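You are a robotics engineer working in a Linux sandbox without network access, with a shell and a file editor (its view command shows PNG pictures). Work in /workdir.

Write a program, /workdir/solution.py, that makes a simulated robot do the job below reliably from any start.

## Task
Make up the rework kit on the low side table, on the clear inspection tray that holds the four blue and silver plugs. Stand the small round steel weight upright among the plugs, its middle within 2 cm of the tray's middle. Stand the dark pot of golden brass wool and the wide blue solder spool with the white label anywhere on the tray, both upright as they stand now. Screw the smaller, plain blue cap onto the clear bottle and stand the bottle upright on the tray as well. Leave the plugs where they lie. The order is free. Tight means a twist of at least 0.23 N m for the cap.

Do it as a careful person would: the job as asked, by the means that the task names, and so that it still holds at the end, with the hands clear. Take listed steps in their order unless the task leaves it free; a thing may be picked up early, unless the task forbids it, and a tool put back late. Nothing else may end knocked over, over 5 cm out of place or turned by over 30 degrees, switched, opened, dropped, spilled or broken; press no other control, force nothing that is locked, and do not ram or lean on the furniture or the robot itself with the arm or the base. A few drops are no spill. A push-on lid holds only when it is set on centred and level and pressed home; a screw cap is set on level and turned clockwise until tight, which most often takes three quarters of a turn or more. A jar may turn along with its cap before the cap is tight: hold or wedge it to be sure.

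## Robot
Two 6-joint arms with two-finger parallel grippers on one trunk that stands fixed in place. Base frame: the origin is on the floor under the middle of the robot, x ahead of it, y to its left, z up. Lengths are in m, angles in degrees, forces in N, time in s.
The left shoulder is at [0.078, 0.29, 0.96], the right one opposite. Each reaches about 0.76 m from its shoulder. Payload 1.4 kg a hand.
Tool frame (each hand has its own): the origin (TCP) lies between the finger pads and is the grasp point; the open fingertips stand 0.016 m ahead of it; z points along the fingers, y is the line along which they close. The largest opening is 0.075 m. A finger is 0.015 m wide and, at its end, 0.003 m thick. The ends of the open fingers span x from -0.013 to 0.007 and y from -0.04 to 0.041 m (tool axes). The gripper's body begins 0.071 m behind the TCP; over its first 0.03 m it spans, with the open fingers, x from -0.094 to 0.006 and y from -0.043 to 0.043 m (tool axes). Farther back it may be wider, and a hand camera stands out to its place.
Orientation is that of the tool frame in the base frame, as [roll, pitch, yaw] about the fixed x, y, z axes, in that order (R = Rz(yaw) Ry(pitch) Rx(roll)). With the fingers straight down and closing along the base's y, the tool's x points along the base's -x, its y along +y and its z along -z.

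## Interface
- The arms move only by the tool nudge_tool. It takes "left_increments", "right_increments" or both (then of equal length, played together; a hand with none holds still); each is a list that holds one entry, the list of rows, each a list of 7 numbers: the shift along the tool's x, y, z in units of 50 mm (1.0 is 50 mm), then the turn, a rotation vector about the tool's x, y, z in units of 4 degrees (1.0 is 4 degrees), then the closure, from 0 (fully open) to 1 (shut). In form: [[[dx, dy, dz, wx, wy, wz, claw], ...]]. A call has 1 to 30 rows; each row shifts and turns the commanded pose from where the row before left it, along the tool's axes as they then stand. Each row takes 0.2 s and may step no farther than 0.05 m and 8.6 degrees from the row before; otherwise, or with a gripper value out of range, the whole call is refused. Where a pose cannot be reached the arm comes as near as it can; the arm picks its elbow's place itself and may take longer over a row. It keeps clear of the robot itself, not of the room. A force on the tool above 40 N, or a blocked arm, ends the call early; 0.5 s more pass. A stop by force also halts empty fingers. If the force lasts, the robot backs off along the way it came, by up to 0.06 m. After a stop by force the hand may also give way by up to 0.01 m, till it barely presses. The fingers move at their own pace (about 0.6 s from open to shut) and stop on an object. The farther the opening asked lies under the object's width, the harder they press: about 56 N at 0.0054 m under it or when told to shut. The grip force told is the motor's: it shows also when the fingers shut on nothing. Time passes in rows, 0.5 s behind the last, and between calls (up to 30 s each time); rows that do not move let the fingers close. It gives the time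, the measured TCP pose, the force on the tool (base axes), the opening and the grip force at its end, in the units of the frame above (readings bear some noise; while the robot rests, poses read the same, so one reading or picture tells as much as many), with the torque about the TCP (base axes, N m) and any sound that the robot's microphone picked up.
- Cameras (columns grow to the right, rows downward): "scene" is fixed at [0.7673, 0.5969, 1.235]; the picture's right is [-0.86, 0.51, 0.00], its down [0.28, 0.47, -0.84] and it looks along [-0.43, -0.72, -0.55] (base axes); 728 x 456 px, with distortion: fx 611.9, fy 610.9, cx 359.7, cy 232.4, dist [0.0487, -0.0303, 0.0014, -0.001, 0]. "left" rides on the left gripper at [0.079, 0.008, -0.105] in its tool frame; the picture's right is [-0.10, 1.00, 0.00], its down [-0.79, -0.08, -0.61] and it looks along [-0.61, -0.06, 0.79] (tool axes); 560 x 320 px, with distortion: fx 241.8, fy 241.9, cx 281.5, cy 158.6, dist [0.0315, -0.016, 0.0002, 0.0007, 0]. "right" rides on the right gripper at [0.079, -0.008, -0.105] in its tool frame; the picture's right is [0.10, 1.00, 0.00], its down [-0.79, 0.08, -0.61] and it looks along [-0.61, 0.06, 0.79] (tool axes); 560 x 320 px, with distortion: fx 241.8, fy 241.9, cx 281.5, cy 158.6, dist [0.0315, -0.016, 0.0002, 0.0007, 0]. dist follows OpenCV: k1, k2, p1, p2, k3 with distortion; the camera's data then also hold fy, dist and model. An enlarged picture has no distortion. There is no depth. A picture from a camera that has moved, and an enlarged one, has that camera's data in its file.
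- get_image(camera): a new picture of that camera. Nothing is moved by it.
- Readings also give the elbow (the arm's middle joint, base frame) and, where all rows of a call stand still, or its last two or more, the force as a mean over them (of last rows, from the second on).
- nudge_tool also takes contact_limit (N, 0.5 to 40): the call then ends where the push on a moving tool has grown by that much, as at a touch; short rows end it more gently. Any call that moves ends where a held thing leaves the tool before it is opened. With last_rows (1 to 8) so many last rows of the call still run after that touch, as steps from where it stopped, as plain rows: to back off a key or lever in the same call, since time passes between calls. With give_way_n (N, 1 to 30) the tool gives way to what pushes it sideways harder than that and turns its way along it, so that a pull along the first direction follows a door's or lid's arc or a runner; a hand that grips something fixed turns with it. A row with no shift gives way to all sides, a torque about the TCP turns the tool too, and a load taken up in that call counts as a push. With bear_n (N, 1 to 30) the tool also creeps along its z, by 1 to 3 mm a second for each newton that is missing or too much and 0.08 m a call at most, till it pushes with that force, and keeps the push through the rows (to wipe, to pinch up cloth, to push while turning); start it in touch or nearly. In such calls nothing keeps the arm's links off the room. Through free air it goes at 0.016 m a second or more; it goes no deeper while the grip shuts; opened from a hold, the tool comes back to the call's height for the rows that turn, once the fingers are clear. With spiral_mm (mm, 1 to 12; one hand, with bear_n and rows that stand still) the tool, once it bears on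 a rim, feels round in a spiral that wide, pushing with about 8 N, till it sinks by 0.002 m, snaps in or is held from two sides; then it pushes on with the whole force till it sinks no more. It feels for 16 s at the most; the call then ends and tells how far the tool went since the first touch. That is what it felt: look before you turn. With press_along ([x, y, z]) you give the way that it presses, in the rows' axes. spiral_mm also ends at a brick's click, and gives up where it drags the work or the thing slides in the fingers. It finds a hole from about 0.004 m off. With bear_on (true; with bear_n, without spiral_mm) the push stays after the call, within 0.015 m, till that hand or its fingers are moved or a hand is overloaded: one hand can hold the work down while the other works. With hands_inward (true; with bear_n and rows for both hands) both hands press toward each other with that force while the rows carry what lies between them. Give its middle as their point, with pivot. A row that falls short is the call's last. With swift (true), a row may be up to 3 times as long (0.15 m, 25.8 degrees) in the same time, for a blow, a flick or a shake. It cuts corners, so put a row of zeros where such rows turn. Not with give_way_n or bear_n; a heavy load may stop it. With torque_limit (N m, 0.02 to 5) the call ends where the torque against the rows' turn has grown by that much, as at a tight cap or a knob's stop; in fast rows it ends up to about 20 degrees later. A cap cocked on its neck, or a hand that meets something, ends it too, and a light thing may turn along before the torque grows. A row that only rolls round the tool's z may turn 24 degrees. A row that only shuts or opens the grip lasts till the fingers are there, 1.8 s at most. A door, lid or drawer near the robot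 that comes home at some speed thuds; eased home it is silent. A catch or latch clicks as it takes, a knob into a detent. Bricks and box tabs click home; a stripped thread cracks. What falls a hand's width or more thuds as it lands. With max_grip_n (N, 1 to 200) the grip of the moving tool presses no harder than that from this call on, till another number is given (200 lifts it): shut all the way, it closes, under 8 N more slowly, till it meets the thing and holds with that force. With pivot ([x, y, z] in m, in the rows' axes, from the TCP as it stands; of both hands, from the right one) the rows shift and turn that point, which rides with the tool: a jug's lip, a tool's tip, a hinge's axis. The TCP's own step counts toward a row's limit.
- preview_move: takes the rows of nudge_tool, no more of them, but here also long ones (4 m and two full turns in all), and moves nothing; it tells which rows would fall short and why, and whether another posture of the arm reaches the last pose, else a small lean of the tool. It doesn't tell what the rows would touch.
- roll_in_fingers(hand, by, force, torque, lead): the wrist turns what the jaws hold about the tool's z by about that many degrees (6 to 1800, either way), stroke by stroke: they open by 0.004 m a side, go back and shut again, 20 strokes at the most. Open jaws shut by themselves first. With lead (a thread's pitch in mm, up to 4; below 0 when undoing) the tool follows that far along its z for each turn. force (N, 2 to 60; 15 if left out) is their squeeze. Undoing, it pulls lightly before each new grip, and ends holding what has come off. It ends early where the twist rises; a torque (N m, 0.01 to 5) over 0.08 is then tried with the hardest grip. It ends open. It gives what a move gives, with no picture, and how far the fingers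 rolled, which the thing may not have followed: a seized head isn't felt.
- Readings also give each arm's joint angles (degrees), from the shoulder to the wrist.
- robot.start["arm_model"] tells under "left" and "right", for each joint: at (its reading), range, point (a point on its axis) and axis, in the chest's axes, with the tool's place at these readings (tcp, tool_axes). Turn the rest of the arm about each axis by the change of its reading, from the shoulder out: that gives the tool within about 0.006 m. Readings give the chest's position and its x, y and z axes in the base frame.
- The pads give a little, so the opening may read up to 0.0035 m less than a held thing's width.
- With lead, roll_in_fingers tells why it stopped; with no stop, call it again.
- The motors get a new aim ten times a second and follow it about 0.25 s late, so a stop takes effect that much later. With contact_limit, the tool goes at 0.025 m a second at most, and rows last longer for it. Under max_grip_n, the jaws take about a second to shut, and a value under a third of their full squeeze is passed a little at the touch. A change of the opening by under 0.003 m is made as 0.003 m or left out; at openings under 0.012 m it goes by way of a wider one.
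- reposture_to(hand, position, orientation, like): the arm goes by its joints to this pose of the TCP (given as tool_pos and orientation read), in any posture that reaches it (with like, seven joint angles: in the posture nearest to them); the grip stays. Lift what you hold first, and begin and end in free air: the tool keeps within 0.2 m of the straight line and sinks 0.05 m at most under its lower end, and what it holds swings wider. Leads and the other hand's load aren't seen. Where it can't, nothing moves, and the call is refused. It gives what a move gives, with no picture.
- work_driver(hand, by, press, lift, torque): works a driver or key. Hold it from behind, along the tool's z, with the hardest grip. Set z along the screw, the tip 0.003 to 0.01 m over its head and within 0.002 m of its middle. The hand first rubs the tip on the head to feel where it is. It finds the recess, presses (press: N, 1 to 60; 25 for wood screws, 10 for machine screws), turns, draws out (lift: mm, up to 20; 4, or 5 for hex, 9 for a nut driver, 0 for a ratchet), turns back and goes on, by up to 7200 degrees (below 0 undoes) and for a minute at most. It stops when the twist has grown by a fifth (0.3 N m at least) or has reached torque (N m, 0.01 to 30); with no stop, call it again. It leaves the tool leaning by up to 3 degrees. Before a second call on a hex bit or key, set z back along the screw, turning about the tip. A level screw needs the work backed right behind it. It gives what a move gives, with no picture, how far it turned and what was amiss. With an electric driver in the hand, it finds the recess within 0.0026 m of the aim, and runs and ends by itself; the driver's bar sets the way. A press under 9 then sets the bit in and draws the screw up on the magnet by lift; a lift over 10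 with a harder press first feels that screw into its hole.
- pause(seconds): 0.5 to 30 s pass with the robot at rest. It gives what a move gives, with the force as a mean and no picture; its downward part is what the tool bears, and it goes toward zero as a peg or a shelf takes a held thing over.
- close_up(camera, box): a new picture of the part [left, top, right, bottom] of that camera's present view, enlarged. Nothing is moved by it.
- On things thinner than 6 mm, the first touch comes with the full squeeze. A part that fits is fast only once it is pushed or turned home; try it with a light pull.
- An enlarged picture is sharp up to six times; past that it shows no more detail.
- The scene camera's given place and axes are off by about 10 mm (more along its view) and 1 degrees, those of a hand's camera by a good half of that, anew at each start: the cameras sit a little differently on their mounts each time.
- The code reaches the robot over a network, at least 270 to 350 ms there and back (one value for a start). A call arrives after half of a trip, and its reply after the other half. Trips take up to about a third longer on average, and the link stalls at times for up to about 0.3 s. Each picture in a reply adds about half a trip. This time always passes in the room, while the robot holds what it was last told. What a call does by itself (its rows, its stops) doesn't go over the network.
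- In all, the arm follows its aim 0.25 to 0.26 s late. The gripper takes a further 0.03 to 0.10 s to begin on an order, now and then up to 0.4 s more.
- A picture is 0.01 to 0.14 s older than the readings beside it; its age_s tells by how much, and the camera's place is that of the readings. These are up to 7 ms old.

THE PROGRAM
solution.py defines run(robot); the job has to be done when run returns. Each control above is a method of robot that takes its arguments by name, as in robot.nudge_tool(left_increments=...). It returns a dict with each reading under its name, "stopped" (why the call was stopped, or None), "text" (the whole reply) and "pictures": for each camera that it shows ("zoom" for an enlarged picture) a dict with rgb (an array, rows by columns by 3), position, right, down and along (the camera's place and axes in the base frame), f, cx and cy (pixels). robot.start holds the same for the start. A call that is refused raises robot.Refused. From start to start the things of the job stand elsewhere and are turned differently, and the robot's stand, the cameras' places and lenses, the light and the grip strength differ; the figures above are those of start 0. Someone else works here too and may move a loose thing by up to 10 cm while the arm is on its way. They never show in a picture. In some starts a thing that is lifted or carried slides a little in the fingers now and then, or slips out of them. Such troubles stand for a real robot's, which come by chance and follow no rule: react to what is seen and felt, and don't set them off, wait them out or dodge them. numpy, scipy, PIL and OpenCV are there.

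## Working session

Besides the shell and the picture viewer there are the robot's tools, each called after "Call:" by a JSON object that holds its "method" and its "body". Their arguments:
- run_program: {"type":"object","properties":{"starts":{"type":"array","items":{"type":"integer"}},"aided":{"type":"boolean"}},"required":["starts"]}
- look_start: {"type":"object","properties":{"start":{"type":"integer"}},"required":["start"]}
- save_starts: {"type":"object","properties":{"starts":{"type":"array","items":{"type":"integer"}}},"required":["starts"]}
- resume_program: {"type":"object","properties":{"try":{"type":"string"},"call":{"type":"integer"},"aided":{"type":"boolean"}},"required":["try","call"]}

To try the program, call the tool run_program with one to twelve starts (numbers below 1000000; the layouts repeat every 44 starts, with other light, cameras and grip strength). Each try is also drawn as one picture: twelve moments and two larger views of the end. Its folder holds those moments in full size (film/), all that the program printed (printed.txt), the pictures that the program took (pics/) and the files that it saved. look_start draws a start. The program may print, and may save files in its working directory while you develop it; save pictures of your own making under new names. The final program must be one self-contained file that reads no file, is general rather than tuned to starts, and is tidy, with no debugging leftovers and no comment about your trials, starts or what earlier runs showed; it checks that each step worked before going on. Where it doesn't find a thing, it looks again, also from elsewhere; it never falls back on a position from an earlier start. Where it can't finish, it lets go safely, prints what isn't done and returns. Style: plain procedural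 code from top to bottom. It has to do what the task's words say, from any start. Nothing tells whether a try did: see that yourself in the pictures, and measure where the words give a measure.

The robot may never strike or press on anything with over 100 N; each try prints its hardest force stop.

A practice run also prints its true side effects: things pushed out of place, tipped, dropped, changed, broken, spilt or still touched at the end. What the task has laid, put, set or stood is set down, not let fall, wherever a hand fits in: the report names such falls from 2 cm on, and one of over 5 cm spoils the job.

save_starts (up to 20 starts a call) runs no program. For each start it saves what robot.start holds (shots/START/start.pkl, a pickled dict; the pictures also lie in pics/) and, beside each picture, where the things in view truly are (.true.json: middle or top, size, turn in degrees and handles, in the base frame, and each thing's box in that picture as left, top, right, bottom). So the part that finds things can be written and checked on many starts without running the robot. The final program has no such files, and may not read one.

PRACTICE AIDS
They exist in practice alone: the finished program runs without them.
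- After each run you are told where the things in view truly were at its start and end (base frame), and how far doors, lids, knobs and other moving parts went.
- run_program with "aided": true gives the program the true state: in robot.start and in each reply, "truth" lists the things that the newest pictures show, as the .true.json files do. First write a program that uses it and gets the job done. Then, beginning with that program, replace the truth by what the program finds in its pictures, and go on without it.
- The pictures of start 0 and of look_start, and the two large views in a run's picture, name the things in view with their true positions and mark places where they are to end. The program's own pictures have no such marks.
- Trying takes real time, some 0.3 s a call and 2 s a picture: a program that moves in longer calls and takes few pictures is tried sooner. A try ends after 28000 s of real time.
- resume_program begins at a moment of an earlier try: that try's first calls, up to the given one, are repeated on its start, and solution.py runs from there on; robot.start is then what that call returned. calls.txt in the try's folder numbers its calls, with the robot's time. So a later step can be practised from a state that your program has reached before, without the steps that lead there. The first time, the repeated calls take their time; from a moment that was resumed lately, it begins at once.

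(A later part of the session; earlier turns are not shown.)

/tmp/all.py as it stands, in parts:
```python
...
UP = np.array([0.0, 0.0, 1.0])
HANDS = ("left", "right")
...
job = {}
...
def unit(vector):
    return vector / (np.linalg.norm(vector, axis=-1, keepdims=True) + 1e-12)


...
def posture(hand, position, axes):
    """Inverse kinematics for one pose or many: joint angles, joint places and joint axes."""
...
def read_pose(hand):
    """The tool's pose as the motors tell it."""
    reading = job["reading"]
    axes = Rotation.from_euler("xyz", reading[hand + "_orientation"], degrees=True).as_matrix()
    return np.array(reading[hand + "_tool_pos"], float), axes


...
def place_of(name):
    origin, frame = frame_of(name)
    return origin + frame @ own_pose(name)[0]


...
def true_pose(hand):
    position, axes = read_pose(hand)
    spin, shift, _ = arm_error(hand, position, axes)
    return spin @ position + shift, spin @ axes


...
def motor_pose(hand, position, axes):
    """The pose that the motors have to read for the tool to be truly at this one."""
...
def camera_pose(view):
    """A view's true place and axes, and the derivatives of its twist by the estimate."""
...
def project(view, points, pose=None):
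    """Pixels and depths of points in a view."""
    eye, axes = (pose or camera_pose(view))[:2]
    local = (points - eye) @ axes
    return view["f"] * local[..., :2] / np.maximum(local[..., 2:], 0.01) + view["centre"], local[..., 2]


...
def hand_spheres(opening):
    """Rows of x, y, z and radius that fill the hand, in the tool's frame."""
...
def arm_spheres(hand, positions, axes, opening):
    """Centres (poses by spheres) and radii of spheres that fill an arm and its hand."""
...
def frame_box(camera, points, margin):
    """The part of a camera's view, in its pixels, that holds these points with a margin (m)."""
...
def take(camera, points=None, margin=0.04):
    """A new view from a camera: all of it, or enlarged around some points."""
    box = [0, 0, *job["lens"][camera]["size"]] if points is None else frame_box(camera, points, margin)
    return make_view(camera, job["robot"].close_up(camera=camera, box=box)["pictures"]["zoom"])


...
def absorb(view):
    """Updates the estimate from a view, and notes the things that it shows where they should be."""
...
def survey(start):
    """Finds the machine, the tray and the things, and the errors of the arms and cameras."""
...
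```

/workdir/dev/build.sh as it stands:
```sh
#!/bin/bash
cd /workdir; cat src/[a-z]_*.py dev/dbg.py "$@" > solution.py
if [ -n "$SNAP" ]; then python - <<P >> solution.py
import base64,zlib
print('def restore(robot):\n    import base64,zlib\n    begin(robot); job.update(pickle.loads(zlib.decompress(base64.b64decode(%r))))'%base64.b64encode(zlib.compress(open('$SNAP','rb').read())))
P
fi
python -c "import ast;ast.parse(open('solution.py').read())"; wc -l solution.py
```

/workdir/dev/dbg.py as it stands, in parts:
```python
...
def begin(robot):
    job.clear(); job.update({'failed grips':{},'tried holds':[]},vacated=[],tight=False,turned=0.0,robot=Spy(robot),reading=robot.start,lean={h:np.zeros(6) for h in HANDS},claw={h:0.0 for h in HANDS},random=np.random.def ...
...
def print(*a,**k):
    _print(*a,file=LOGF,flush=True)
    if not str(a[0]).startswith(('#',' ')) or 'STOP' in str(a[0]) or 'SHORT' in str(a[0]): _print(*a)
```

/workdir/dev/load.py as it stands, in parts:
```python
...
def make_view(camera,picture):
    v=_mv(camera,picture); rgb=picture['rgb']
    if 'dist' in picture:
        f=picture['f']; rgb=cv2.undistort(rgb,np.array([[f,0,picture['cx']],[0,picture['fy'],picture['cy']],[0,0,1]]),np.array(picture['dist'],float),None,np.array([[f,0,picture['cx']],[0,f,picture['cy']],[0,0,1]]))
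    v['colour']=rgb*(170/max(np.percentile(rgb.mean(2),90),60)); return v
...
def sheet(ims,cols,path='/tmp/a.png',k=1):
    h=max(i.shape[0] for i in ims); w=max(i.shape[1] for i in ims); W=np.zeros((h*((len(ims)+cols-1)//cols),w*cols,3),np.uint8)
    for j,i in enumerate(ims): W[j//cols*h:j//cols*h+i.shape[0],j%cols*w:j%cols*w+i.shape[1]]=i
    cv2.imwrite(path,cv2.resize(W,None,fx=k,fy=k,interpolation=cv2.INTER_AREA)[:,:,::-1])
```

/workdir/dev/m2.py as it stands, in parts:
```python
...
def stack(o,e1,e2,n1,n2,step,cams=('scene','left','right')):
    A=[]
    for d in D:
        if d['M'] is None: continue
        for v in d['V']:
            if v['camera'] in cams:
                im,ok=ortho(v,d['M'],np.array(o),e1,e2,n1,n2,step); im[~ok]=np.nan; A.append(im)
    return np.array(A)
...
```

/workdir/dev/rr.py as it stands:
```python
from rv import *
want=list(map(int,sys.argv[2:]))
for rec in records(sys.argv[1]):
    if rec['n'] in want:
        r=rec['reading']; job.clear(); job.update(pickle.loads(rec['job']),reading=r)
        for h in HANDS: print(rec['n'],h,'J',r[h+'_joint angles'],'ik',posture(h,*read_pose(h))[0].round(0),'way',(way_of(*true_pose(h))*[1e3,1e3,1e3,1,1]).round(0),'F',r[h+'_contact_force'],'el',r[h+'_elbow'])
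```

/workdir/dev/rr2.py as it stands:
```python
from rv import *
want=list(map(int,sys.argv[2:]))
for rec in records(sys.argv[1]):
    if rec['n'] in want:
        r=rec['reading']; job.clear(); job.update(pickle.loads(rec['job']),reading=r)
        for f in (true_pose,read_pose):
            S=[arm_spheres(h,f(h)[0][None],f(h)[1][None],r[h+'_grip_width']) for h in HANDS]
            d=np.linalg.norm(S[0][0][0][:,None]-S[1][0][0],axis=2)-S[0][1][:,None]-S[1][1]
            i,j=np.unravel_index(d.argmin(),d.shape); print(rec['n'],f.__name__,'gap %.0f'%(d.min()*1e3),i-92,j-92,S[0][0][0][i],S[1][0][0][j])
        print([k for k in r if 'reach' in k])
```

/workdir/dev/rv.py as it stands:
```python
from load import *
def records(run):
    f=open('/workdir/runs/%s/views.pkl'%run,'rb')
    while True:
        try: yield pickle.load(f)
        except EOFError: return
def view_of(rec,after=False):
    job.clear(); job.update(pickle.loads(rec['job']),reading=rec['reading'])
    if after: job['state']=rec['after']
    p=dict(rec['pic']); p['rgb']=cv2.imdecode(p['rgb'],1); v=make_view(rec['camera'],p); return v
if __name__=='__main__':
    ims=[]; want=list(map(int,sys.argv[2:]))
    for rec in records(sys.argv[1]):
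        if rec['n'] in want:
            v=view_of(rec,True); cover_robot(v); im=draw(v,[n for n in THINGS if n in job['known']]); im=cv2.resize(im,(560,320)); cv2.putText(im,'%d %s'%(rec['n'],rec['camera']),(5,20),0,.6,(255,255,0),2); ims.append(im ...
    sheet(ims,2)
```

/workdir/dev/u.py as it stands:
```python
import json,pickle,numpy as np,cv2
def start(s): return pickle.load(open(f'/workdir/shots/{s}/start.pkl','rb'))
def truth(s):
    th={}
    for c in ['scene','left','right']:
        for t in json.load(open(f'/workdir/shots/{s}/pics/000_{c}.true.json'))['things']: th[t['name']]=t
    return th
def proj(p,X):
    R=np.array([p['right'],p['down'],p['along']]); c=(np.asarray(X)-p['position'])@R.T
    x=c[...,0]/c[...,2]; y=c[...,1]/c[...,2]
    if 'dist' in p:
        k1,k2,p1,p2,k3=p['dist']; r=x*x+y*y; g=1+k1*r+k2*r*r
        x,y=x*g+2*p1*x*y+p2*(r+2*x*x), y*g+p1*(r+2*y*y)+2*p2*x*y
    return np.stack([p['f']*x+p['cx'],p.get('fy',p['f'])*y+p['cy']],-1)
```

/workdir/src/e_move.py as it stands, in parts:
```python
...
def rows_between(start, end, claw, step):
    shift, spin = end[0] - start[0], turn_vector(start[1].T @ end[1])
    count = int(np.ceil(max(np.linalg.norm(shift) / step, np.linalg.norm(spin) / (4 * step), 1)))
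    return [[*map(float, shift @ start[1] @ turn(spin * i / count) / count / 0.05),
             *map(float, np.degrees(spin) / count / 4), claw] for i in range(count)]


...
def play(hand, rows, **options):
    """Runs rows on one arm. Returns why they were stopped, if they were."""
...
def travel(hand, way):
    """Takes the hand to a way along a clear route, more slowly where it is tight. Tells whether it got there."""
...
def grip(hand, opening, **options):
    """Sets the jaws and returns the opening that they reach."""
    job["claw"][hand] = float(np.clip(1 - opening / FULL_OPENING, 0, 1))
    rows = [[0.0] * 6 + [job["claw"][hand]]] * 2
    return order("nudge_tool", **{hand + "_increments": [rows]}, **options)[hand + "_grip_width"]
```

```bash
cd /workdir; grep -v "search\|find_lost" runs/030_start41/log.txt | cut -c1-150 | sed -n '50,215p' | grep -v "travel\|review"
```

```text
#143 touch -15.1 1.6 cap est [  3.3  -4.7 120.9] true [  0.   0. 121.] F [3.8, -4.1, 0.5]
#126-145 seat_cap(left) -> True 4s 
#114-145 do_step(cap) -> True 6s 
#151-157 come_over(left capped bottle [ 439. -226.  743.  -81.   80.]) -> [39.  0.] 1s 
#157-162 go_in(left capped bottle [ -1.   3.  82. -81.  80.]) -> True 0s 
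#163-168 come_over(right capped bottle [ 440. -230.  799.   90.   15.]) -> [28.  0.] 1s 
#168-175 go_in(right capped bottle [  0.   0. 139.  90.  15.]) -> True 0s 
#179   turned 0 twist 0.04 -0.09 True
#180   turned 2 twist 0.44 -0.26 False
#181   turned 4 twist 0.58 -0.47 False
#182   turned 8 twist -1.52 1.22 False
#151-187 tighten() -> False 4s 
#151-187 do_step(cap) -> False 4s 
#193-199 come_over(left capped bottle [ 437. -229.  744.  -81.   80.]) -> [39.  0.] 1s 
#199-206 go_in(left capped bottle [ -1.   3.  82. -81.  80.]) -> True 0s 
#207-212 come_over(right capped bottle [ 438. -233.  800.   90.   15.]) -> [28.  0.] 1s 
#212-221 go_in(right capped bottle [  0.   0. 139.  90.  15.]) -> True 0s 
#225   turned 8 twist 0.05 -0.07 True
#226   turned 9 twist 0.31 -0.19 False
#227   turned 11 twist 0.47 -0.32 False
#228   turned 15 twist 0.60 -0.50 False
#229   turned 18 twist -0.06 0.07 False
#193-234 tighten() -> False 4s 
#193-234 do_step(cap) -> False 4s 
#240-246 come_over(left capped bottle [ 440. -227.  744.  -81.   80.]) -> [39.  0.] 1s 
#246-251 go_in(left capped bottle [ -1.   3.  82. -81.  80.]) -> True 0s 
#252-257 come_over(right capped bottle [ 441. -231.  800.   90.   15.]) -> [28.  0.] 1s 
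#257-266 go_in(right capped bottle [  0.   0. 139.  90.  15.]) -> True 0s 
#270   turned 18 twist 0.05 -0.05 True
#271   turned 20 twist 0.48 -0.29 False
#272   turned 23 twist 0.61 -0.48 False
#273   turned 26 twist 0.72 -0.59 False
#274   turned 30 twist -0.09 0.06 False
#240-279 tighten() -> False 4s 
#240-279 do_step(cap) -> False 4s 
#285-291 come_over(left capped bottle [ 444. -223.  744.  -96.   80.]) -> [39.  0.] 1s 
#291-296 go_in(left capped bottle [  0.   3.  82. -96.  80.]) -> True 0s 
#297-302 come_over(right capped bottle [ 443. -227.  800.   90.   15.]) -> [28.  0.] 1s 
#302-309 go_in(right capped bottle [  0.   0. 139.  90.  15.]) -> True 0s 
#313   turned 30 twist 0.10 -0.02 True
#314   turned 34 twist 0.29 -0.17 False
#315   turned 36 twist 0.08 -0.08 False
#316   turned 42 twist 0.04 -0.03 True
#317   turned 49 twist 0.24 -0.08 False
#318   turned 52 twist 0.10 -0.04 True
#319   turned 52 twist 0.37 -0.22 False
#320   turned 55 twist 0.51 -0.34 False
#321   turned 58 twist 0.49 -0.36 False
#322   turned 61 twist 0.69 -0.53 False
#323   turned 64 twist 0.75 -0.58 False
#324   turned 68 twist -0.08 -0.05 False
#285-329 tighten() -> False 4s 
#285-329 do_step(cap) -> False 5s 
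#335-341 come_over(left capped bottle [ 445. -217.  744.  -96.   80.]) -> [39.  0.] 1s 
#341-347 go_in(left capped bottle [  0.   3.  82. -96.  80.]) -> True 0s 
#348-353 come_over(right capped bottle [ 444. -221.  800.   91.   15.]) -> [28.  0.] 1s 
#353-360 go_in(right capped bottle [  0.   0. 139.  91.  15.]) -> True 0s 
#363   turned 68 twist 0.68 -0.53 False
#364   turned 104 twist -0.06 -0.01 False
#335-369 tighten() -> False 5s 
#335-369 do_step(cap) -> False 5s 
#375-381 come_over(left capped bottle [ 451. -210.  744.  -79.   80.]) -> [39.  0.] 2s 
#381-386 go_in(left capped bottle [ -1.   3.  82. -79.  80.]) -> True 0s 
#387-392 come_over(right capped bottle [ 452. -213.  800.   82.   30.]) -> [28.  0.] 2s 
#392-399 go_in(right capped bottle [  0.   0. 139.  82.  30.]) -> True 0s 
#403   turned 104 twist 0.12 -0.05 False
#408   turned 134 twist 0.08 -0.07 False
#413   turned 164 twist 0.14 0.02 False
#418   turned 194 twist 0.15 -0.06 False
#423   turned 224 twist 0.13 -0.05 False
#429   turned 253 twist 0.08 -0.01 False
#434   turned 283 twist 0.09 -0.03 False
#439   turned 313 twist 0.06 -0.10 False
#444   turned 342 twist 0.10 -0.07 False
#449   turned 372 twist 0.13 -0.06 False
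#455   turned 402 twist 0.10 -0.03 False
#461   turned 431 twist 0.10 -0.08 False
#466   turned 461 twist 0.13 0.01 False
#471   turned 491 twist 0.15 -0.04 False
#476   turned 520 twist 0.00 0.09 True
#477   turned 533 twist 0.29 -0.19 False
#478   turned 535 twist 0.40 -0.24 False
#479   turned 539 twist 0.53 -0.37 False
#480   turned 542 twist 0.49 -0.40 False
#481   turned 546 twist 1.03 -0.81 False
#482   turned 548 twist 0.16 -0.33 False
#375-487 tighten() -> True 6s 
#375-487 do_step(cap) -> True 6s 
#493-493 plan_carry(capped bottle) -> left [ 450. -214.  794.  -53.   80.] None 0s 
#493-499 come_over(left capped bottle [ 450. -214.  794.  -53.   80.]) -> [28.  0.] 1s 
#499-503 go_in(left capped bottle [  0.   0. 134. -53.  80.]) -> True 1s 
#493-505 take_up(left capped bottle [ 450. -214.  794.  -53.   80.]) -> True 2s 
#520 touch -0.9 8.5 capped bottle est [54.4 96.2  3.7] true [51. 93.  4.] F [2.0, -0.2, -1.2]
#505-522 set_down(left capped bottle tray) -> True 3s 
#493-522 do_step(capped bottle) -> True 5s 
The kit is made up.
```

```bash
cd /workdir; for s in 38 7 39; do echo == $s; grep  "turned\|tighten\|touch.*cap\|go_in.*capped" runs/030_start$s/log.txt | cut -c1-110 | sed 's/   turned//; s/twist//' | tr '\n' '|' ; echo; done
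```

```text
== 38
#162 touch -14.8 2.5 cap est [  6.9   0.2 121.2] true [ -1.   0. 122.] F [1.1, 0.4, 2.8]|#175-182 go_in(left capped bottle [  0.   3.  82. -91.  80.]) -> True 0s |#189-194 go_in(right capped bottle [  0.   0. 139. 114.  15.]) -> True 0s |#197 0  0.04 -0.01 True|#198 22  0.64 -0.49 False|#199 23  -0.32 0.15 False|#169-205 tighten() -> False 4s |#217-221 go_in(left capped bottle [  0.   3.  82. -91.  80.]) -> True 0s |#228-233 go_in(right capped bottle [  0.   0. 139. 114.  15.]) -> True 0s |#235 23  0.48 -0.47 False|#236 80  0.65 -0.56 False|#238 84  -0.45 0.37 False|#211-244 tighten() -> False 4s |#256-261 go_in(left capped bottle [  0.   3.  82. -91.  80.]) -> True 0s |#268-272 go_in(right capped bottle [  0.   0. 139. 114.  15.]) -> True 0s |#275 84  0.00 0.01 True|#276 103  0.35 -0.22 False|#277 105  0.64 -0.47 False|#278 108  -1.32 1.38 False|#250-284 tighten() -> False 4s |#296-300 go_in(left capped bottle [ -2.   3.  82. -61.  80.]) -> True 1s |#307-316 go_in(right capped bottle [  0.   0. 139. 114.  15.]) -> True 0s |#320 108  0.34 -0.36 False|#326 146  0.12 0.03 False|#327 149  0.11 -0.06 True|#328 151  0.34 -0.26 False|#329 153  0.60 -0.47 False|#330 157  0.00 -0.10 False|#290-336 tighten() -> True 4s |#348-353 go_in(left capped bottle [  0.   0. 134. -49.  80.]) -> True 1s |#369 touch 1.5 8.5 capped bottle est [53.5 96.5  6.9] true [54. 97.  5.] F [2.1, 0.5, -0.9]|
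== 7
#173 touch -15.0 1.7 cap est [  6.5   6.3 121. ] true [  0.   0. 121.] F [2.2, 0.4, 1.3]|#185-191 go_in(left capped bottle [ -4.   2.  55. -39.  68.]) -> True 1s |#198-207 go_in(right capped bottle [  0.   0. 139. -14.   0.]) -> True 0s |#211 0  0.07 -0.06 True|#212 11  0.40 0.04 False|#213 13  0.73 0.03 False|#214 14  0.36 -0.14 False|#215 21  0.16 -0.19 False|#216 27  0.61 -0.50 False|#218 58  -0.03 -0.01 False|#180-224 tighten() -> False 4s |#234-241 go_in(left capped bottle [ -2.   3.  73. -66.  76.]) -> True 0s |#248-254 go_in(right capped bottle [  0.   0. 139. -14.   0.]) -> True 0s |#258 58  0.07 -0.04 False|#263 118  0.11 -0.05 False|#269 177  0.12 -0.09 False|#275 237  0.08 -0.03 False|#279 296  0.08 0.02 False|#284 356  0.07 -0.11 False|#290 415  0.21 -0.11 False|#296 474  -0.04 0.00 True|#297 482  0.43 -0.37 False|#298 483  0.46 -0.39 False|#299 487  0.45 -0.44 False|#300 490  0.49 -0.48 False|#301 494  0.86 -0.80 False|#302 495  0.34 -0.46 False|#229-308 tighten() -> True 5s |#318-323 go_in(left capped bottle [  0.   0. 134. -39.  72.]) -> True 1s |#337 touch 0.6 9.0 capped bottle est [109.  -39.9   4.6] true [ 97. -51.   5.] F [-9.0, 1.8, 1.9]|
== 39
#174 touch -16.3 0.0 cap est [  7.7   3.9 119.7] true [  0.   0. 121.] F [0.2, 0.4, 3.0]|#181-186 tighten() -> False 2s |#195-200 go_in(right capped bottle [-3. -4. 73. 54. 76.]) -> True 1s |#207-213 go_in(left capped bottle [  0.   0. 139.  80.   0.]) -> True 0s |#217 0  0.09 -0.10 False|#221 30  0.11 -0.05 False|#225 60  0.09 -0.12 False|#229 90  0.11 -0.07 False|#233 119  0.15 -0.09 False|#239 148  0.12 -0.15 False|#243 177  0.14 0.05 False|#249 207  0.11 0.00 False|#254 236  0.09 -0.04 False|#258 266  0.13 0.04 False|#262 295  0.09 0.01 False|#266 325  0.11 -0.07 False|#271 354  0.11 -0.03 False|#276 384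  0.19 -0.15 False|#280 413  -0.05 0.08 True|#281 428  0.45 -0.23 False|#282 429  0.49 -0.30 False|#283 433  0.46 -0.31 False|#284 437  0.59 -0.40 False|#285 439  1.05 -0.88 False|#286 441  0.43 -0.51 False|#190-292 tighten() -> True 5s |#302-308 go_in(left capped bottle [  0.   0. 134. -29.  72.]) -> True 0s |#324 touch 4.0 7.5 capped bottle est [56.5 94.1  7.8] true [52. 96.  5.] F [-15.5, 2.5, 2.9]|
```

```bash
cd /workdir; sed -n '176,183p' runs/030_start41/calls.txt | cut -c1-250; cd dev; export OMP_NUM_THREADS=1; python rr2.py 030_start41 168 170 171 172 173 174 175 399 398 397 396; python rr.py 030_start41 173 174 175; python rr2.py 030_start38 192 193 194;  python rr2.py 030_start7 204 205 206 207; cat > x12.py <<'E'
def run(robot):
    r=robot.start; print({k:v for k,v in r.items() if 'force' in k or 'moment' in k or 'width' in k})
    for t in r.get('truth') or []:
        if t['name'] in('cap','brine bottle'): print(t)
    robot.close_up(camera='scene',box=BOX)
    robot.get_image(camera='left'); r=robot.get_image(camera='right')
    for t in r.get('truth') or []:
        if t['name'] in('cap','brine bottle'): print(t)
BOX=[330,120,570,270]
E
python - <<'E'
from rv import *
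for rec in records('030_start41'):
    if rec['n'] in (166,):
        v=view_of(rec); print(rec['camera'])
        print(frame_box('scene',[place_of('capped bottle')+z*UP for z in (.05,.25)],.1))
E
```

```text
176 330.8 s nudge_tool
177 331.9 s nudge_tool
178 333.8 s nudge_tool
179 335.3 s nudge_tool
180 336.6 s nudge_tool
181 337.8 s nudge_tool
182 341.3 s nudge_tool
183 342.8 s nudge_tool
168 true_pose gap 31 -65 -60 [ 0.39 -0.19  0.84] [ 0.4  -0.23  0.85]
168 read_pose gap 28 -65 -60 [ 0.39 -0.19  0.83] [ 0.4  -0.22  0.85]
[]
170 true_pose gap 17 -65 -52 [ 0.39 -0.19  0.84] [ 0.41 -0.21  0.85]
170 read_pose gap 13 -65 -56 [ 0.39 -0.19  0.83] [ 0.41 -0.21  0.84]
[]
173 true_pose gap 6 -65 -48 [ 0.39 -0.19  0.84] [ 0.4  -0.21  0.84]
173 read_pose gap 3 -65 -48 [ 0.39 -0.19  0.83] [ 0.4  -0.2   0.84]
[]
399 true_pose gap 9 -76 -62 [ 0.41 -0.19  0.78] [ 0.42 -0.2   0.79]
399 read_pose gap 5 -76 -61 [ 0.41 -0.2   0.78] [ 0.42 -0.2   0.79]
[]
173 left J [46.6, 75.8, 0.0, 76.7, -49.2, 57.3, -8.7] ik [-47.  76.  77. -49.  33.   9.] way [ 439. -226.  744.  -80.   80.] F [-1.8, 3.6, 3.0] el [0.25, 0.099, 1.025]
173 right J [10.9, 34.3, 0.0, 100.0, 43.9, 74.4, -80.5] ik [ 11.  34. 100.  44. -16. -81.] way [ 442. -228.  804.   91.   15.] F [1.1, -1.2, 1.4] el [0.226, -0.2678, 1.1779]
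194 true_pose gap 7 -37 -76 [ 0.54 -0.14  0.83] [ 0.52 -0.15  0.84]
194 read_pose gap -8 -37 -72 [ 0.53 -0.16  0.85] [ 0.52 -0.17  0.86]
[]
205 true_pose gap 4 -37 -53 [0.46 0.04 0.82] [0.46 0.02 0.82]
205 read_pose gap 11 -48 -61 [0.46 0.   0.78] [ 0.47 -0.01  0.8 ]
[]
scene
[107, 157, 571, 447]
```

```bash
cd /workdir; sed -i 's/BOX=.*/BOX=[220,220,460,370]/' dev/x12.py; dev/build.sh dev/x12.py; sed -i 's/robot.close_up(camera=.scene.,box=BOX)/robot.close_up(camera="scene",box=BOX)/' solution.py; tail -9 solution.py
```

```text
2113 solution.py
def run(robot):
    r=robot.start; print({k:v for k,v in r.items() if 'force' in k or 'moment' in k or 'width' in k})
    for t in r.get('truth') or []:
        if t['name'] in('cap','brine bottle'): print(t)
    robot.close_up(camera="scene",box=BOX)
    robot.get_image(camera='left'); r=robot.get_image(camera='right')
    for t in r.get('truth') or []:
        if t['name'] in('cap','brine bottle'): print(t)
BOX=[220,220,460,370]
```

Call:
{"method": "resume_program", "body": {"try": "030_start41", "call": 181, "aided": true}}

```text
start 41: the program ran to its end; ended at 340 s after 3 calls; force stops 0; side effects: brine bottle is still touched; brine bottle/cap is still touched; picture: runs/031_start41/film.png
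truly, at the start (base frame, m): test weight middle [0.51, 0.056, 0.682], turned 57.0 degrees; parts tray middle [0.658, -0.08, 0.668], turned 90.0 degrees; brass wool pot middle [0.395, 0.015, 0.678], turned -7.0 degrees; solder spool middle [0.5, -0.052, 0.68], turned -8.0 degrees; brine bottle middle [0.433, -0.222, 0.728], turned -124.0 degrees; cap middle [0.398, -0.08, 0.673], turned 90.0 degrees; inspection machine take-up spool middle [0.599, 0.03, 1.175], turned to 0.0 degrees (shut 0.0, open 360.0); data plug middle [0.603, -0.12, 0.674], turned -180.0 degrees; data plug middle [0.603, -0.04, 0.674], turned -180.0 degrees
truly, at the end (base frame, m): test weight middle [0.662, -0.081, 0.692], turned 99.0 degrees; parts tray middle [0.658, -0.08, 0.668], turned 90.0 degrees; brass wool pot middle [0.612, -0.18, 0.682], turned -82.0 degrees; solder spool middle [0.61, 0.016, 0.684], turned -18.0 degrees; brine bottle middle [0.434, -0.226, 0.728], turned -128.0 degrees; cap middle [0.434, -0.227, 0.794], turned 76.0 degrees; data plug middle [0.603, -0.12, 0.674], turned 180.0 degrees; data plug middle [0.603, -0.04, 0.674], turned 180.0 degrees; data plug middle [0.713, -0.12, 0.674], turned 180.0 degrees; data plug middle [0.713, -0.04, 0.674], turned 180.0 degrees; low side table middle [0.533, -0.075, 0.33], turned 90.0 degrees
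truly, parts that move: inspection machine take-up spool turns from 0 (shut) to 360 (open) degrees: 0 at the start, 0 to 0 on the way, 0 at the end
{'left_contact_force': [1.2, 1.2, -0.3], 'left_moment': [-0.72, 0.06, -0.43], 'left_grip_width': 0.0673, 'left_grasp_force': 49.8, 'right_contact_force': [3.5, -1.8, 1.3], 'right_moment': [0.59, 0.1, 0.58], 'right_grip_width': 0.0455, 'right_grasp_force': 49.9}
{'name': 'brine bottle', 'centre': [0.434, -0.226, 0.728], 'size': [0.07, 0.07, 0.136], 'yaw': -128.0, 'tilt': 1, 'foot_top_z': [0.66, 0.797]}
{'name': 'cap', 'centre': [0.434, -0.227, 0.794], 'size': [0.047, 0.047, 0.026], 'yaw': 76.0, 'tilt': 1, 'foot_top_z': [0.78, 0.807]}
{'name': 'brine bottle', 'centre': [0.434, -0.226, 0.728], 'size': [0.07, 0.07, 0.136], 'yaw': -128.0, 'tilt': 1, 'foot_top_z': [0.66, 0.797]}
{'name': 'cap', 'centre': [0.434, -0.227, 0.794], 'size': [0.047, 0.047, 0.026], 'yaw': 76.0, 'tilt': 1, 'foot_top_z': [0.78, 0.807]}
```

```bash
cd /workdir; ls runs/031_start41/pics; python - <<'E'
import cv2,glob,numpy as np
f=sorted(glob.glob('runs/031_start41/pics/*.png')); print(f)
im=[cv2.imread(x) for x in f[-3:]]
z=im[0]; W=np.zeros((max(z.shape[0],640),z.shape[1]+560,3),np.uint8); W[:z.shape[0],:z.shape[1]]=z; W[:320,z.shape[1]:]=im[1]; W[320:640,z.shape[1]:]=im[2]; cv2.imwrite('/tmp/a.png',W)
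E
```

```text
212_zoom.json
212_zoom.png
213_left.json
213_left.png
214_right.json
214_right.png
['runs/031_start41/pics/212_zoom.png', 'runs/031_start41/pics/213_left.png', 'runs/031_start41/pics/214_right.png']
```

View /tmp/a.png

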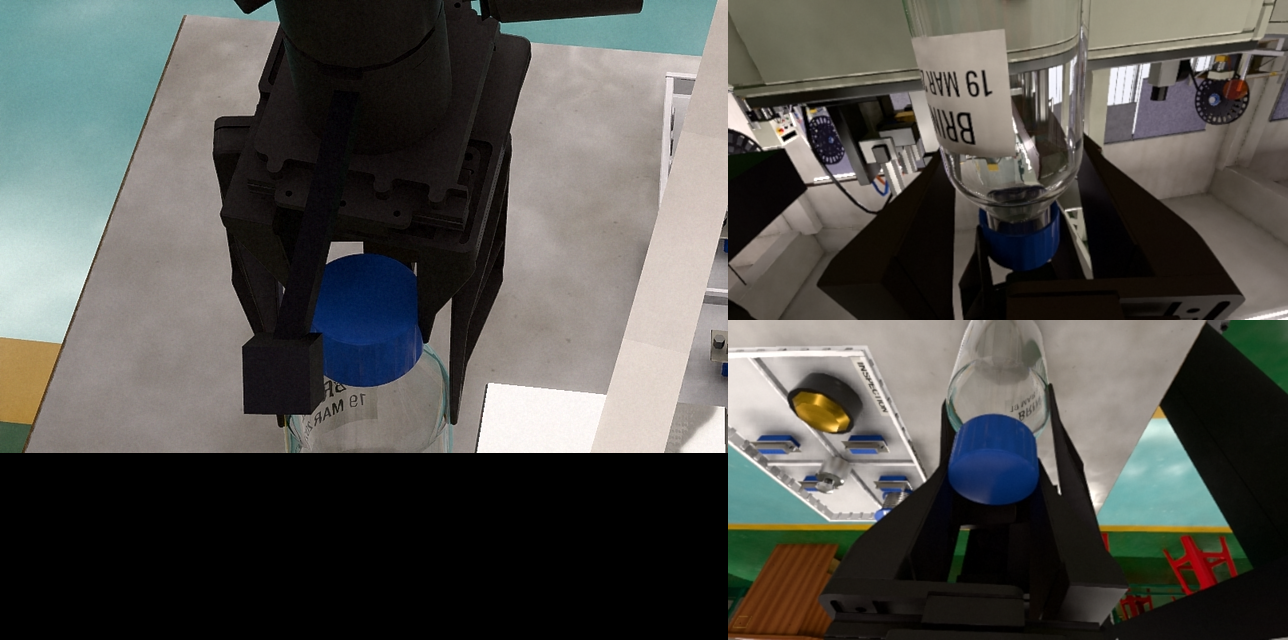

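```bash
cd /workdir/dev; export OMP_NUM_THREADS=1; cat > hs.py <<'E'
from rv import *
ims=[]
for spec in sys.argv[1:]:
    run,n=spec.split(':')
    for rec in records(run):
        if rec['n']==int(n):
            v=view_of(rec,True); im=np.clip(255*(np.clip(v['colour'],0,255)/255)**.45,0,255).astype(np.uint8); k=2
            im=cv2.resize(im,None,fx=k,fy=k,interpolation=cv2.INTER_CUBIC)
            for h,c in zip(HANDS,((255,0,0),(0,255,0))):
                if h==v['camera']: continue
                p,R=true_pose(h); C,r=arm_spheres(h,p[None],R[None],job['reading'][h+'_grip_width'])
                px,d=project(v,C[0])
                for q,dd,rr in zip(px,d,r):
                    if dd>.03: cv2.circle(im,(q*k).astype(int).tolist(),int(k*v['f']*rr/dd),c,1)
            ims.append(im); break
sheet(ims,1)
E
grep -n "review" ../runs/030_start41/log.txt | sed -n '13,18p' | cut -c1-60; python hs.py 030_start41:166 030_start41:168
```

```text
84:#154-157 review() -> True s:Bpstw l:B r:Bpt 1s spo[ 4 -4 
89:#165-168 review() -> True s:Bpstw l:B r:Bpstw 1s spo[ 4 -
101:#190-193 review() -> True s:Bpstw l:Bpstw r:Bpstw 1s spo
106:#196-199 review() -> True s:Bpstw l:B r:Bpt 1s spo[ 4 -4
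111:#209-212 review() -> True s:Bpstw l:B r:Bpstw 1s spo[ 4 
123:#237-240 review() -> True s:Bpstw l:Bpstw r:Bpstw 1s spo
```

View /tmp/a.png

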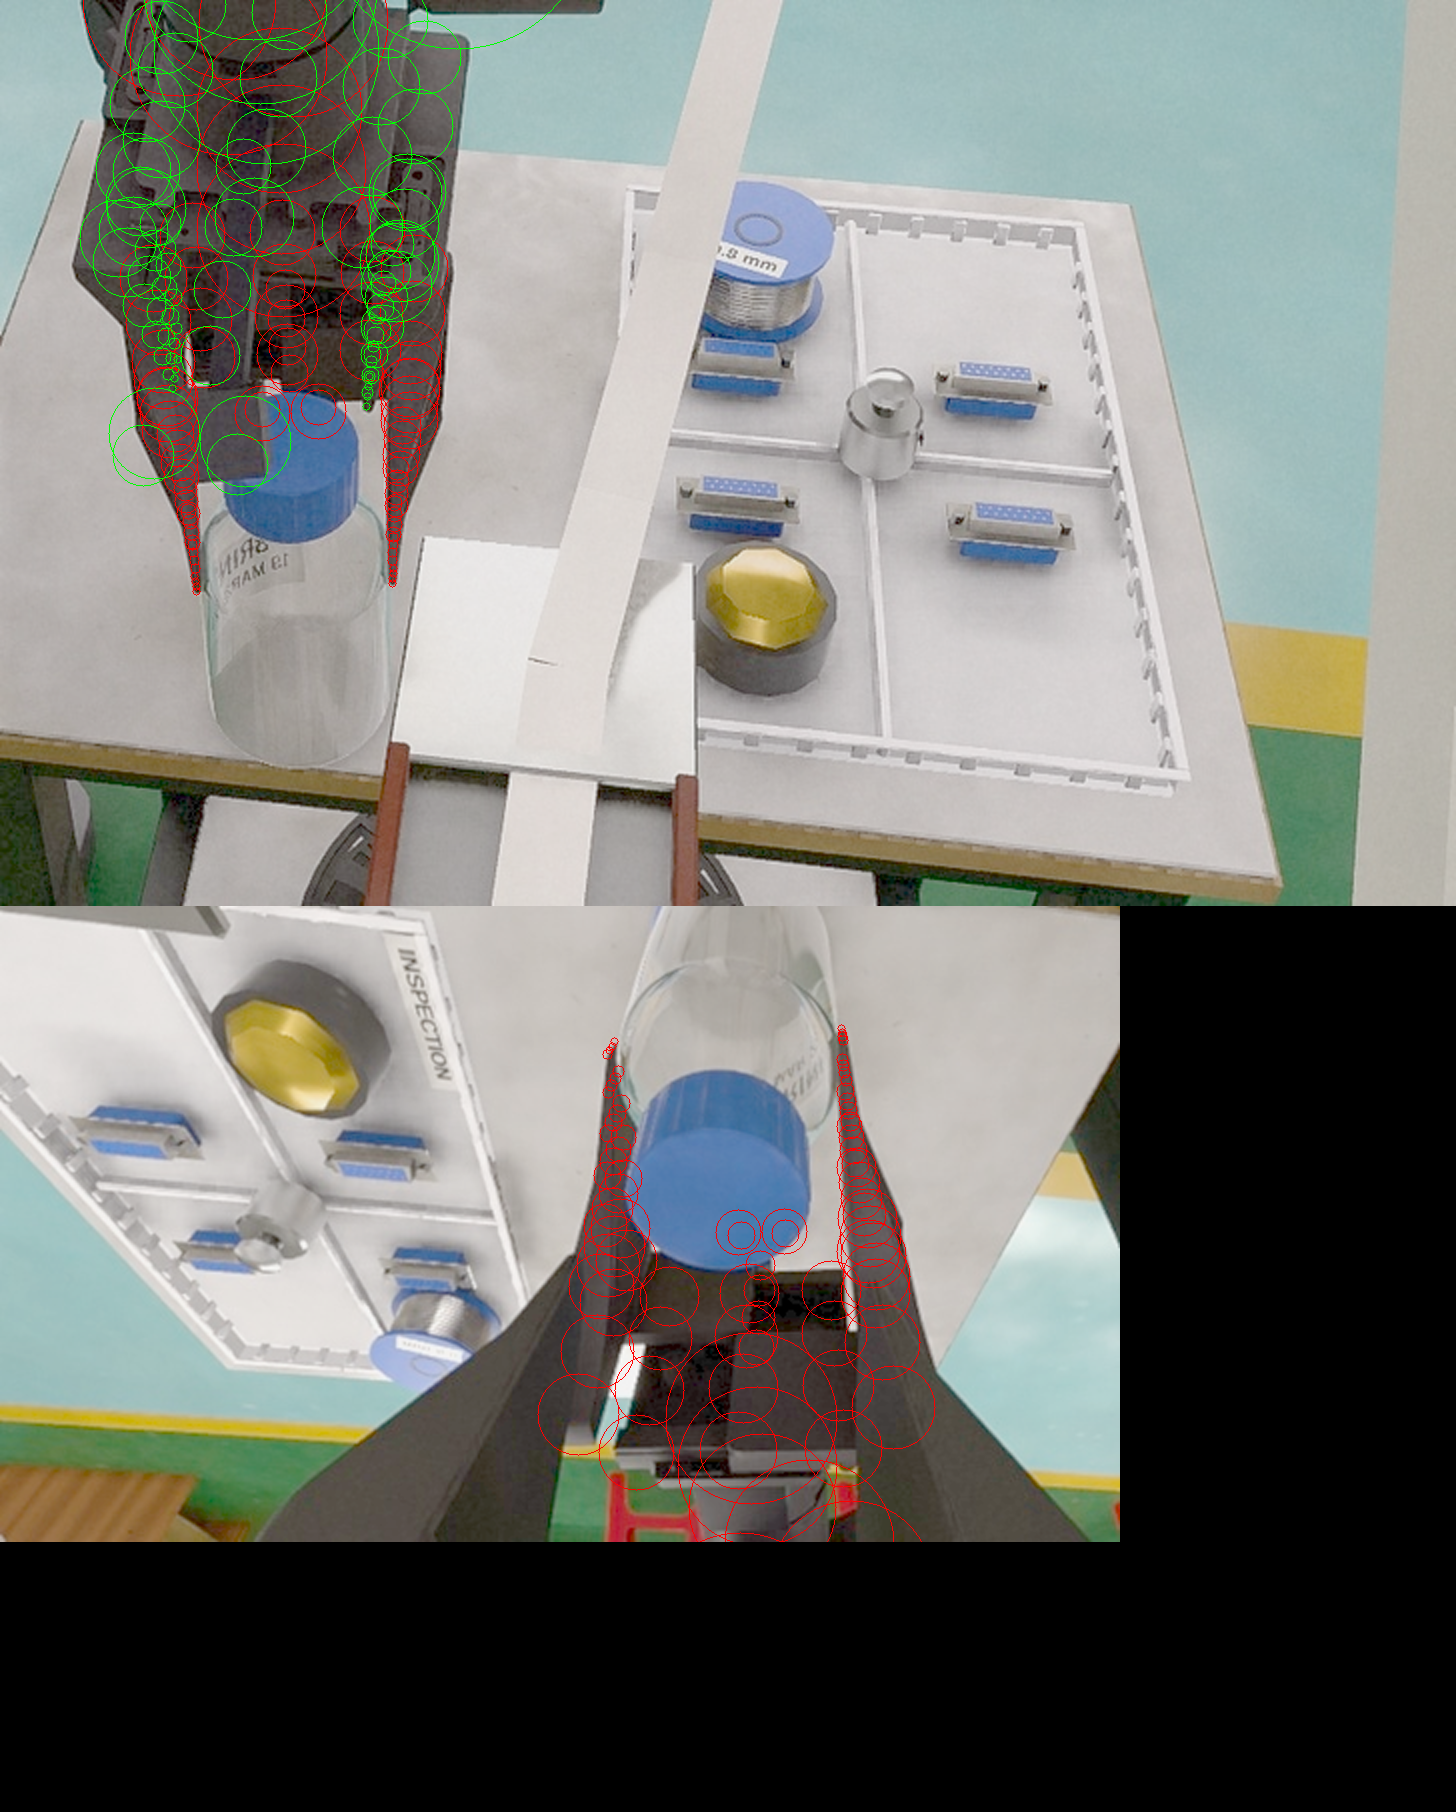

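```bash
cd /workdir; cat > dev/x13.py <<'E'
def run(robot):
    begin(robot); survey(robot.start)
    v=take('scene'); eye=camera_pose(v)[0]
    h='left'; p=np.array([.5,.27,.86]); d=unit(p-eye)
    out=[]
    for k in range(3):
        if k==0:
            y=d; z=unit(np.array([1,-.3,-.3])-y*(y@[1,-.3,-.3]))
            y=-y if np.cross(y,z)[2]>0 else y
        elif k==1:
            x=-d if d[2]>0 else d; z=unit(np.array([1,-.3,-.3])-x*(x@[1,-.3,-.3])); y=np.cross(z,x)
        else:
            y=d; z=unit(np.array([1,-.3,-.3])-y*(y@[1,-.3,-.3]))
            y=-y if np.cross(y,z)[2]>0 else y; grip(h,.045)
        R=np.column_stack([np.cross(y,z),y,z]); a=motor_pose(h,p,R); print(posture(h,*a)[0])
        if k==0: travel(h,np.r_[p,-20,40])
        play(h,rows_between(read_pose(h),a,job['claw'][h],.02))
        absorb(take(h))
        P,R=true_pose(h); v=take('scene',[P+R@q for q in ([0,0,.02],[-.09,0,-.18],[.09,0,-.12])],.04)
        out.append((job['robot'].pic,{k:v for k,v in job.items() if k!='robot'}))
    pickle.dump(out,open('side.pkl','wb'))
E
dev/build.sh dev/x13.py
```

```text
2125 solution.py
```

Call:
{"method": "run_program", "body": {"starts": [0], "aided": true}}

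```text
start 0: the program ran to its end; ended at 64 s after 21 calls; force stops 0; side effects: none; picture: runs/032_start0/film.png
truly, at the start (base frame, m): test weight middle [0.358, 0.105, 0.682], turned -55.0 degrees; parts tray middle [0.61, 0.019, 0.668], turned 90.0 degrees; brass wool pot middle [0.44, 0.107, 0.678], turned -159.0 degrees; solder spool middle [0.45, -0.006, 0.68], turned 180.0 degrees; brine bottle middle [0.383, -0.112, 0.728], turned -158.0 degrees; cap middle [0.35, 0.019, 0.673], turned 90.0 degrees; inspection machine take-up spool middle [0.649, 0.03, 1.175], turned to 0.0 degrees (shut 0.0, open 360.0); data plug middle [0.555, 0.059, 0.674], turned 180.0 degrees; data plug middle [0.555, -0.021, 0.674], turned 180.0 degrees
truly, at the end (base frame, m): test weight middle [0.358, 0.105, 0.682], turned -55.0 degrees; parts tray middle [0.61, 0.019, 0.668], turned 90.0 degrees; brass wool pot middle [0.44, 0.107, 0.678], turned -159.0 degrees; solder spool middle [0.45, -0.006, 0.68], turned 180.0 degrees; brine bottle middle [0.383, -0.112, 0.728], turned -158.0 degrees; data plug middle [0.555, 0.059, 0.674], turned 180.0 degrees; data plug middle [0.665, 0.059, 0.674], turned 180.0 degrees; cap middle [0.35, 0.019, 0.673], turned 90.0 degrees; data plug middle [0.555, -0.021, 0.674], turned 180.0 degrees; data plug middle [0.665, -0.021, 0.674], turned -180.0 degrees; inspection machine take-up spool middle [0.649, 0.03, 1.175], turned to 0.0 degrees (shut 0.0, open 360.0)
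truly, parts that move: inspection machine take-up spool turns from 0 (shut) to 360 (open) degrees: 0 at the start, 0 to 0 on the way, 0 at the end
[ -0.5  22.4 146.7 -56.5  19.1  51.2]
[ 10.1  25.5 139.7 -50.8  28.5 -34.3]
[ -0.3  22.5 146.5 -56.4  19.1  51.3]
```

```bash
cd /workdir/dev; cat > side.py <<'E'
from load import *
D=pickle.load(open('/workdir/runs/032_start0/side.pkl','rb')); ims=[]
for k,(pic,j) in enumerate(D[:2]):
    job.clear(); job.update(j); v=make_view('scene',pic); P,R=true_pose('left'); op=job['reading']['left_grip_width']
    # rectify onto the tool plane nearest to the camera
    S=3.0; zs=np.arange(-.2,.03,.001/S); us=np.arange(-.11,.11,.001/S)
    eye=(camera_pose(v)[0]-P)@R
    Z,U=np.meshgrid(zs,us)
    if k!=1: pts=np.stack([U,0*U+np.sign(eye[1])*(op/2+.01),Z],-1)
    else: pts=np.stack([0*U+(-.08 if eye[0]<0 else .006),U,Z],-1)
    print(eye)
    px=project(v,P+pts@R.T)[0].astype(np.float32)
    im=cv2.remap(np.clip(255*(np.clip(v['colour'],0,255)/255)**.4,0,255).astype(np.uint8),px[...,0],px[...,1],cv2.INTER_CUBIC)
    for z in range(-200,30,20): x=int((z+200)*S); cv2.line(im,(x,0),(x,8),(255,0,0)); cv2.putText(im,str(z),(x-10,22),0,.4,(255,0,0))
    for u in range(-100,110,20): y=int((u+110)*S); cv2.line(im,(0,y),(8,y),(255,0,0)); cv2.putText(im,str(u),(10,y+4),0,.4,(255,0,0))
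    for z in range(-200,30,20):
        for u in range(-100,110,20): cv2.circle(im,(int((z+200)*S),int((u+110)*S)),1,(255,0,0),-1)
    if len(sys.argv)>1:
        for x,y,z,r in hand_spheres(op):
            if k==1 or y*eye[1]>=0:
                q=eye+(np.array([x,y,z])-eye)*((pts[0,0,1]-eye[1])/(y-eye[1]) if k!=1 else (pts[0,0,0]-eye[0])/(x-eye[0]))
                cv2.circle(im,(int((q[2]*1e3+200)*S),int((q[0 if k!=1 else 1]*1e3+110)*S)),int(r*1e3*S),(0,255,0))
    ims.append(im)
sheet(ims,2)
E
python side.py 1
```

```text
[-0.    0.59  0.  ]
[-0.59  0.01 -0.  ]
```

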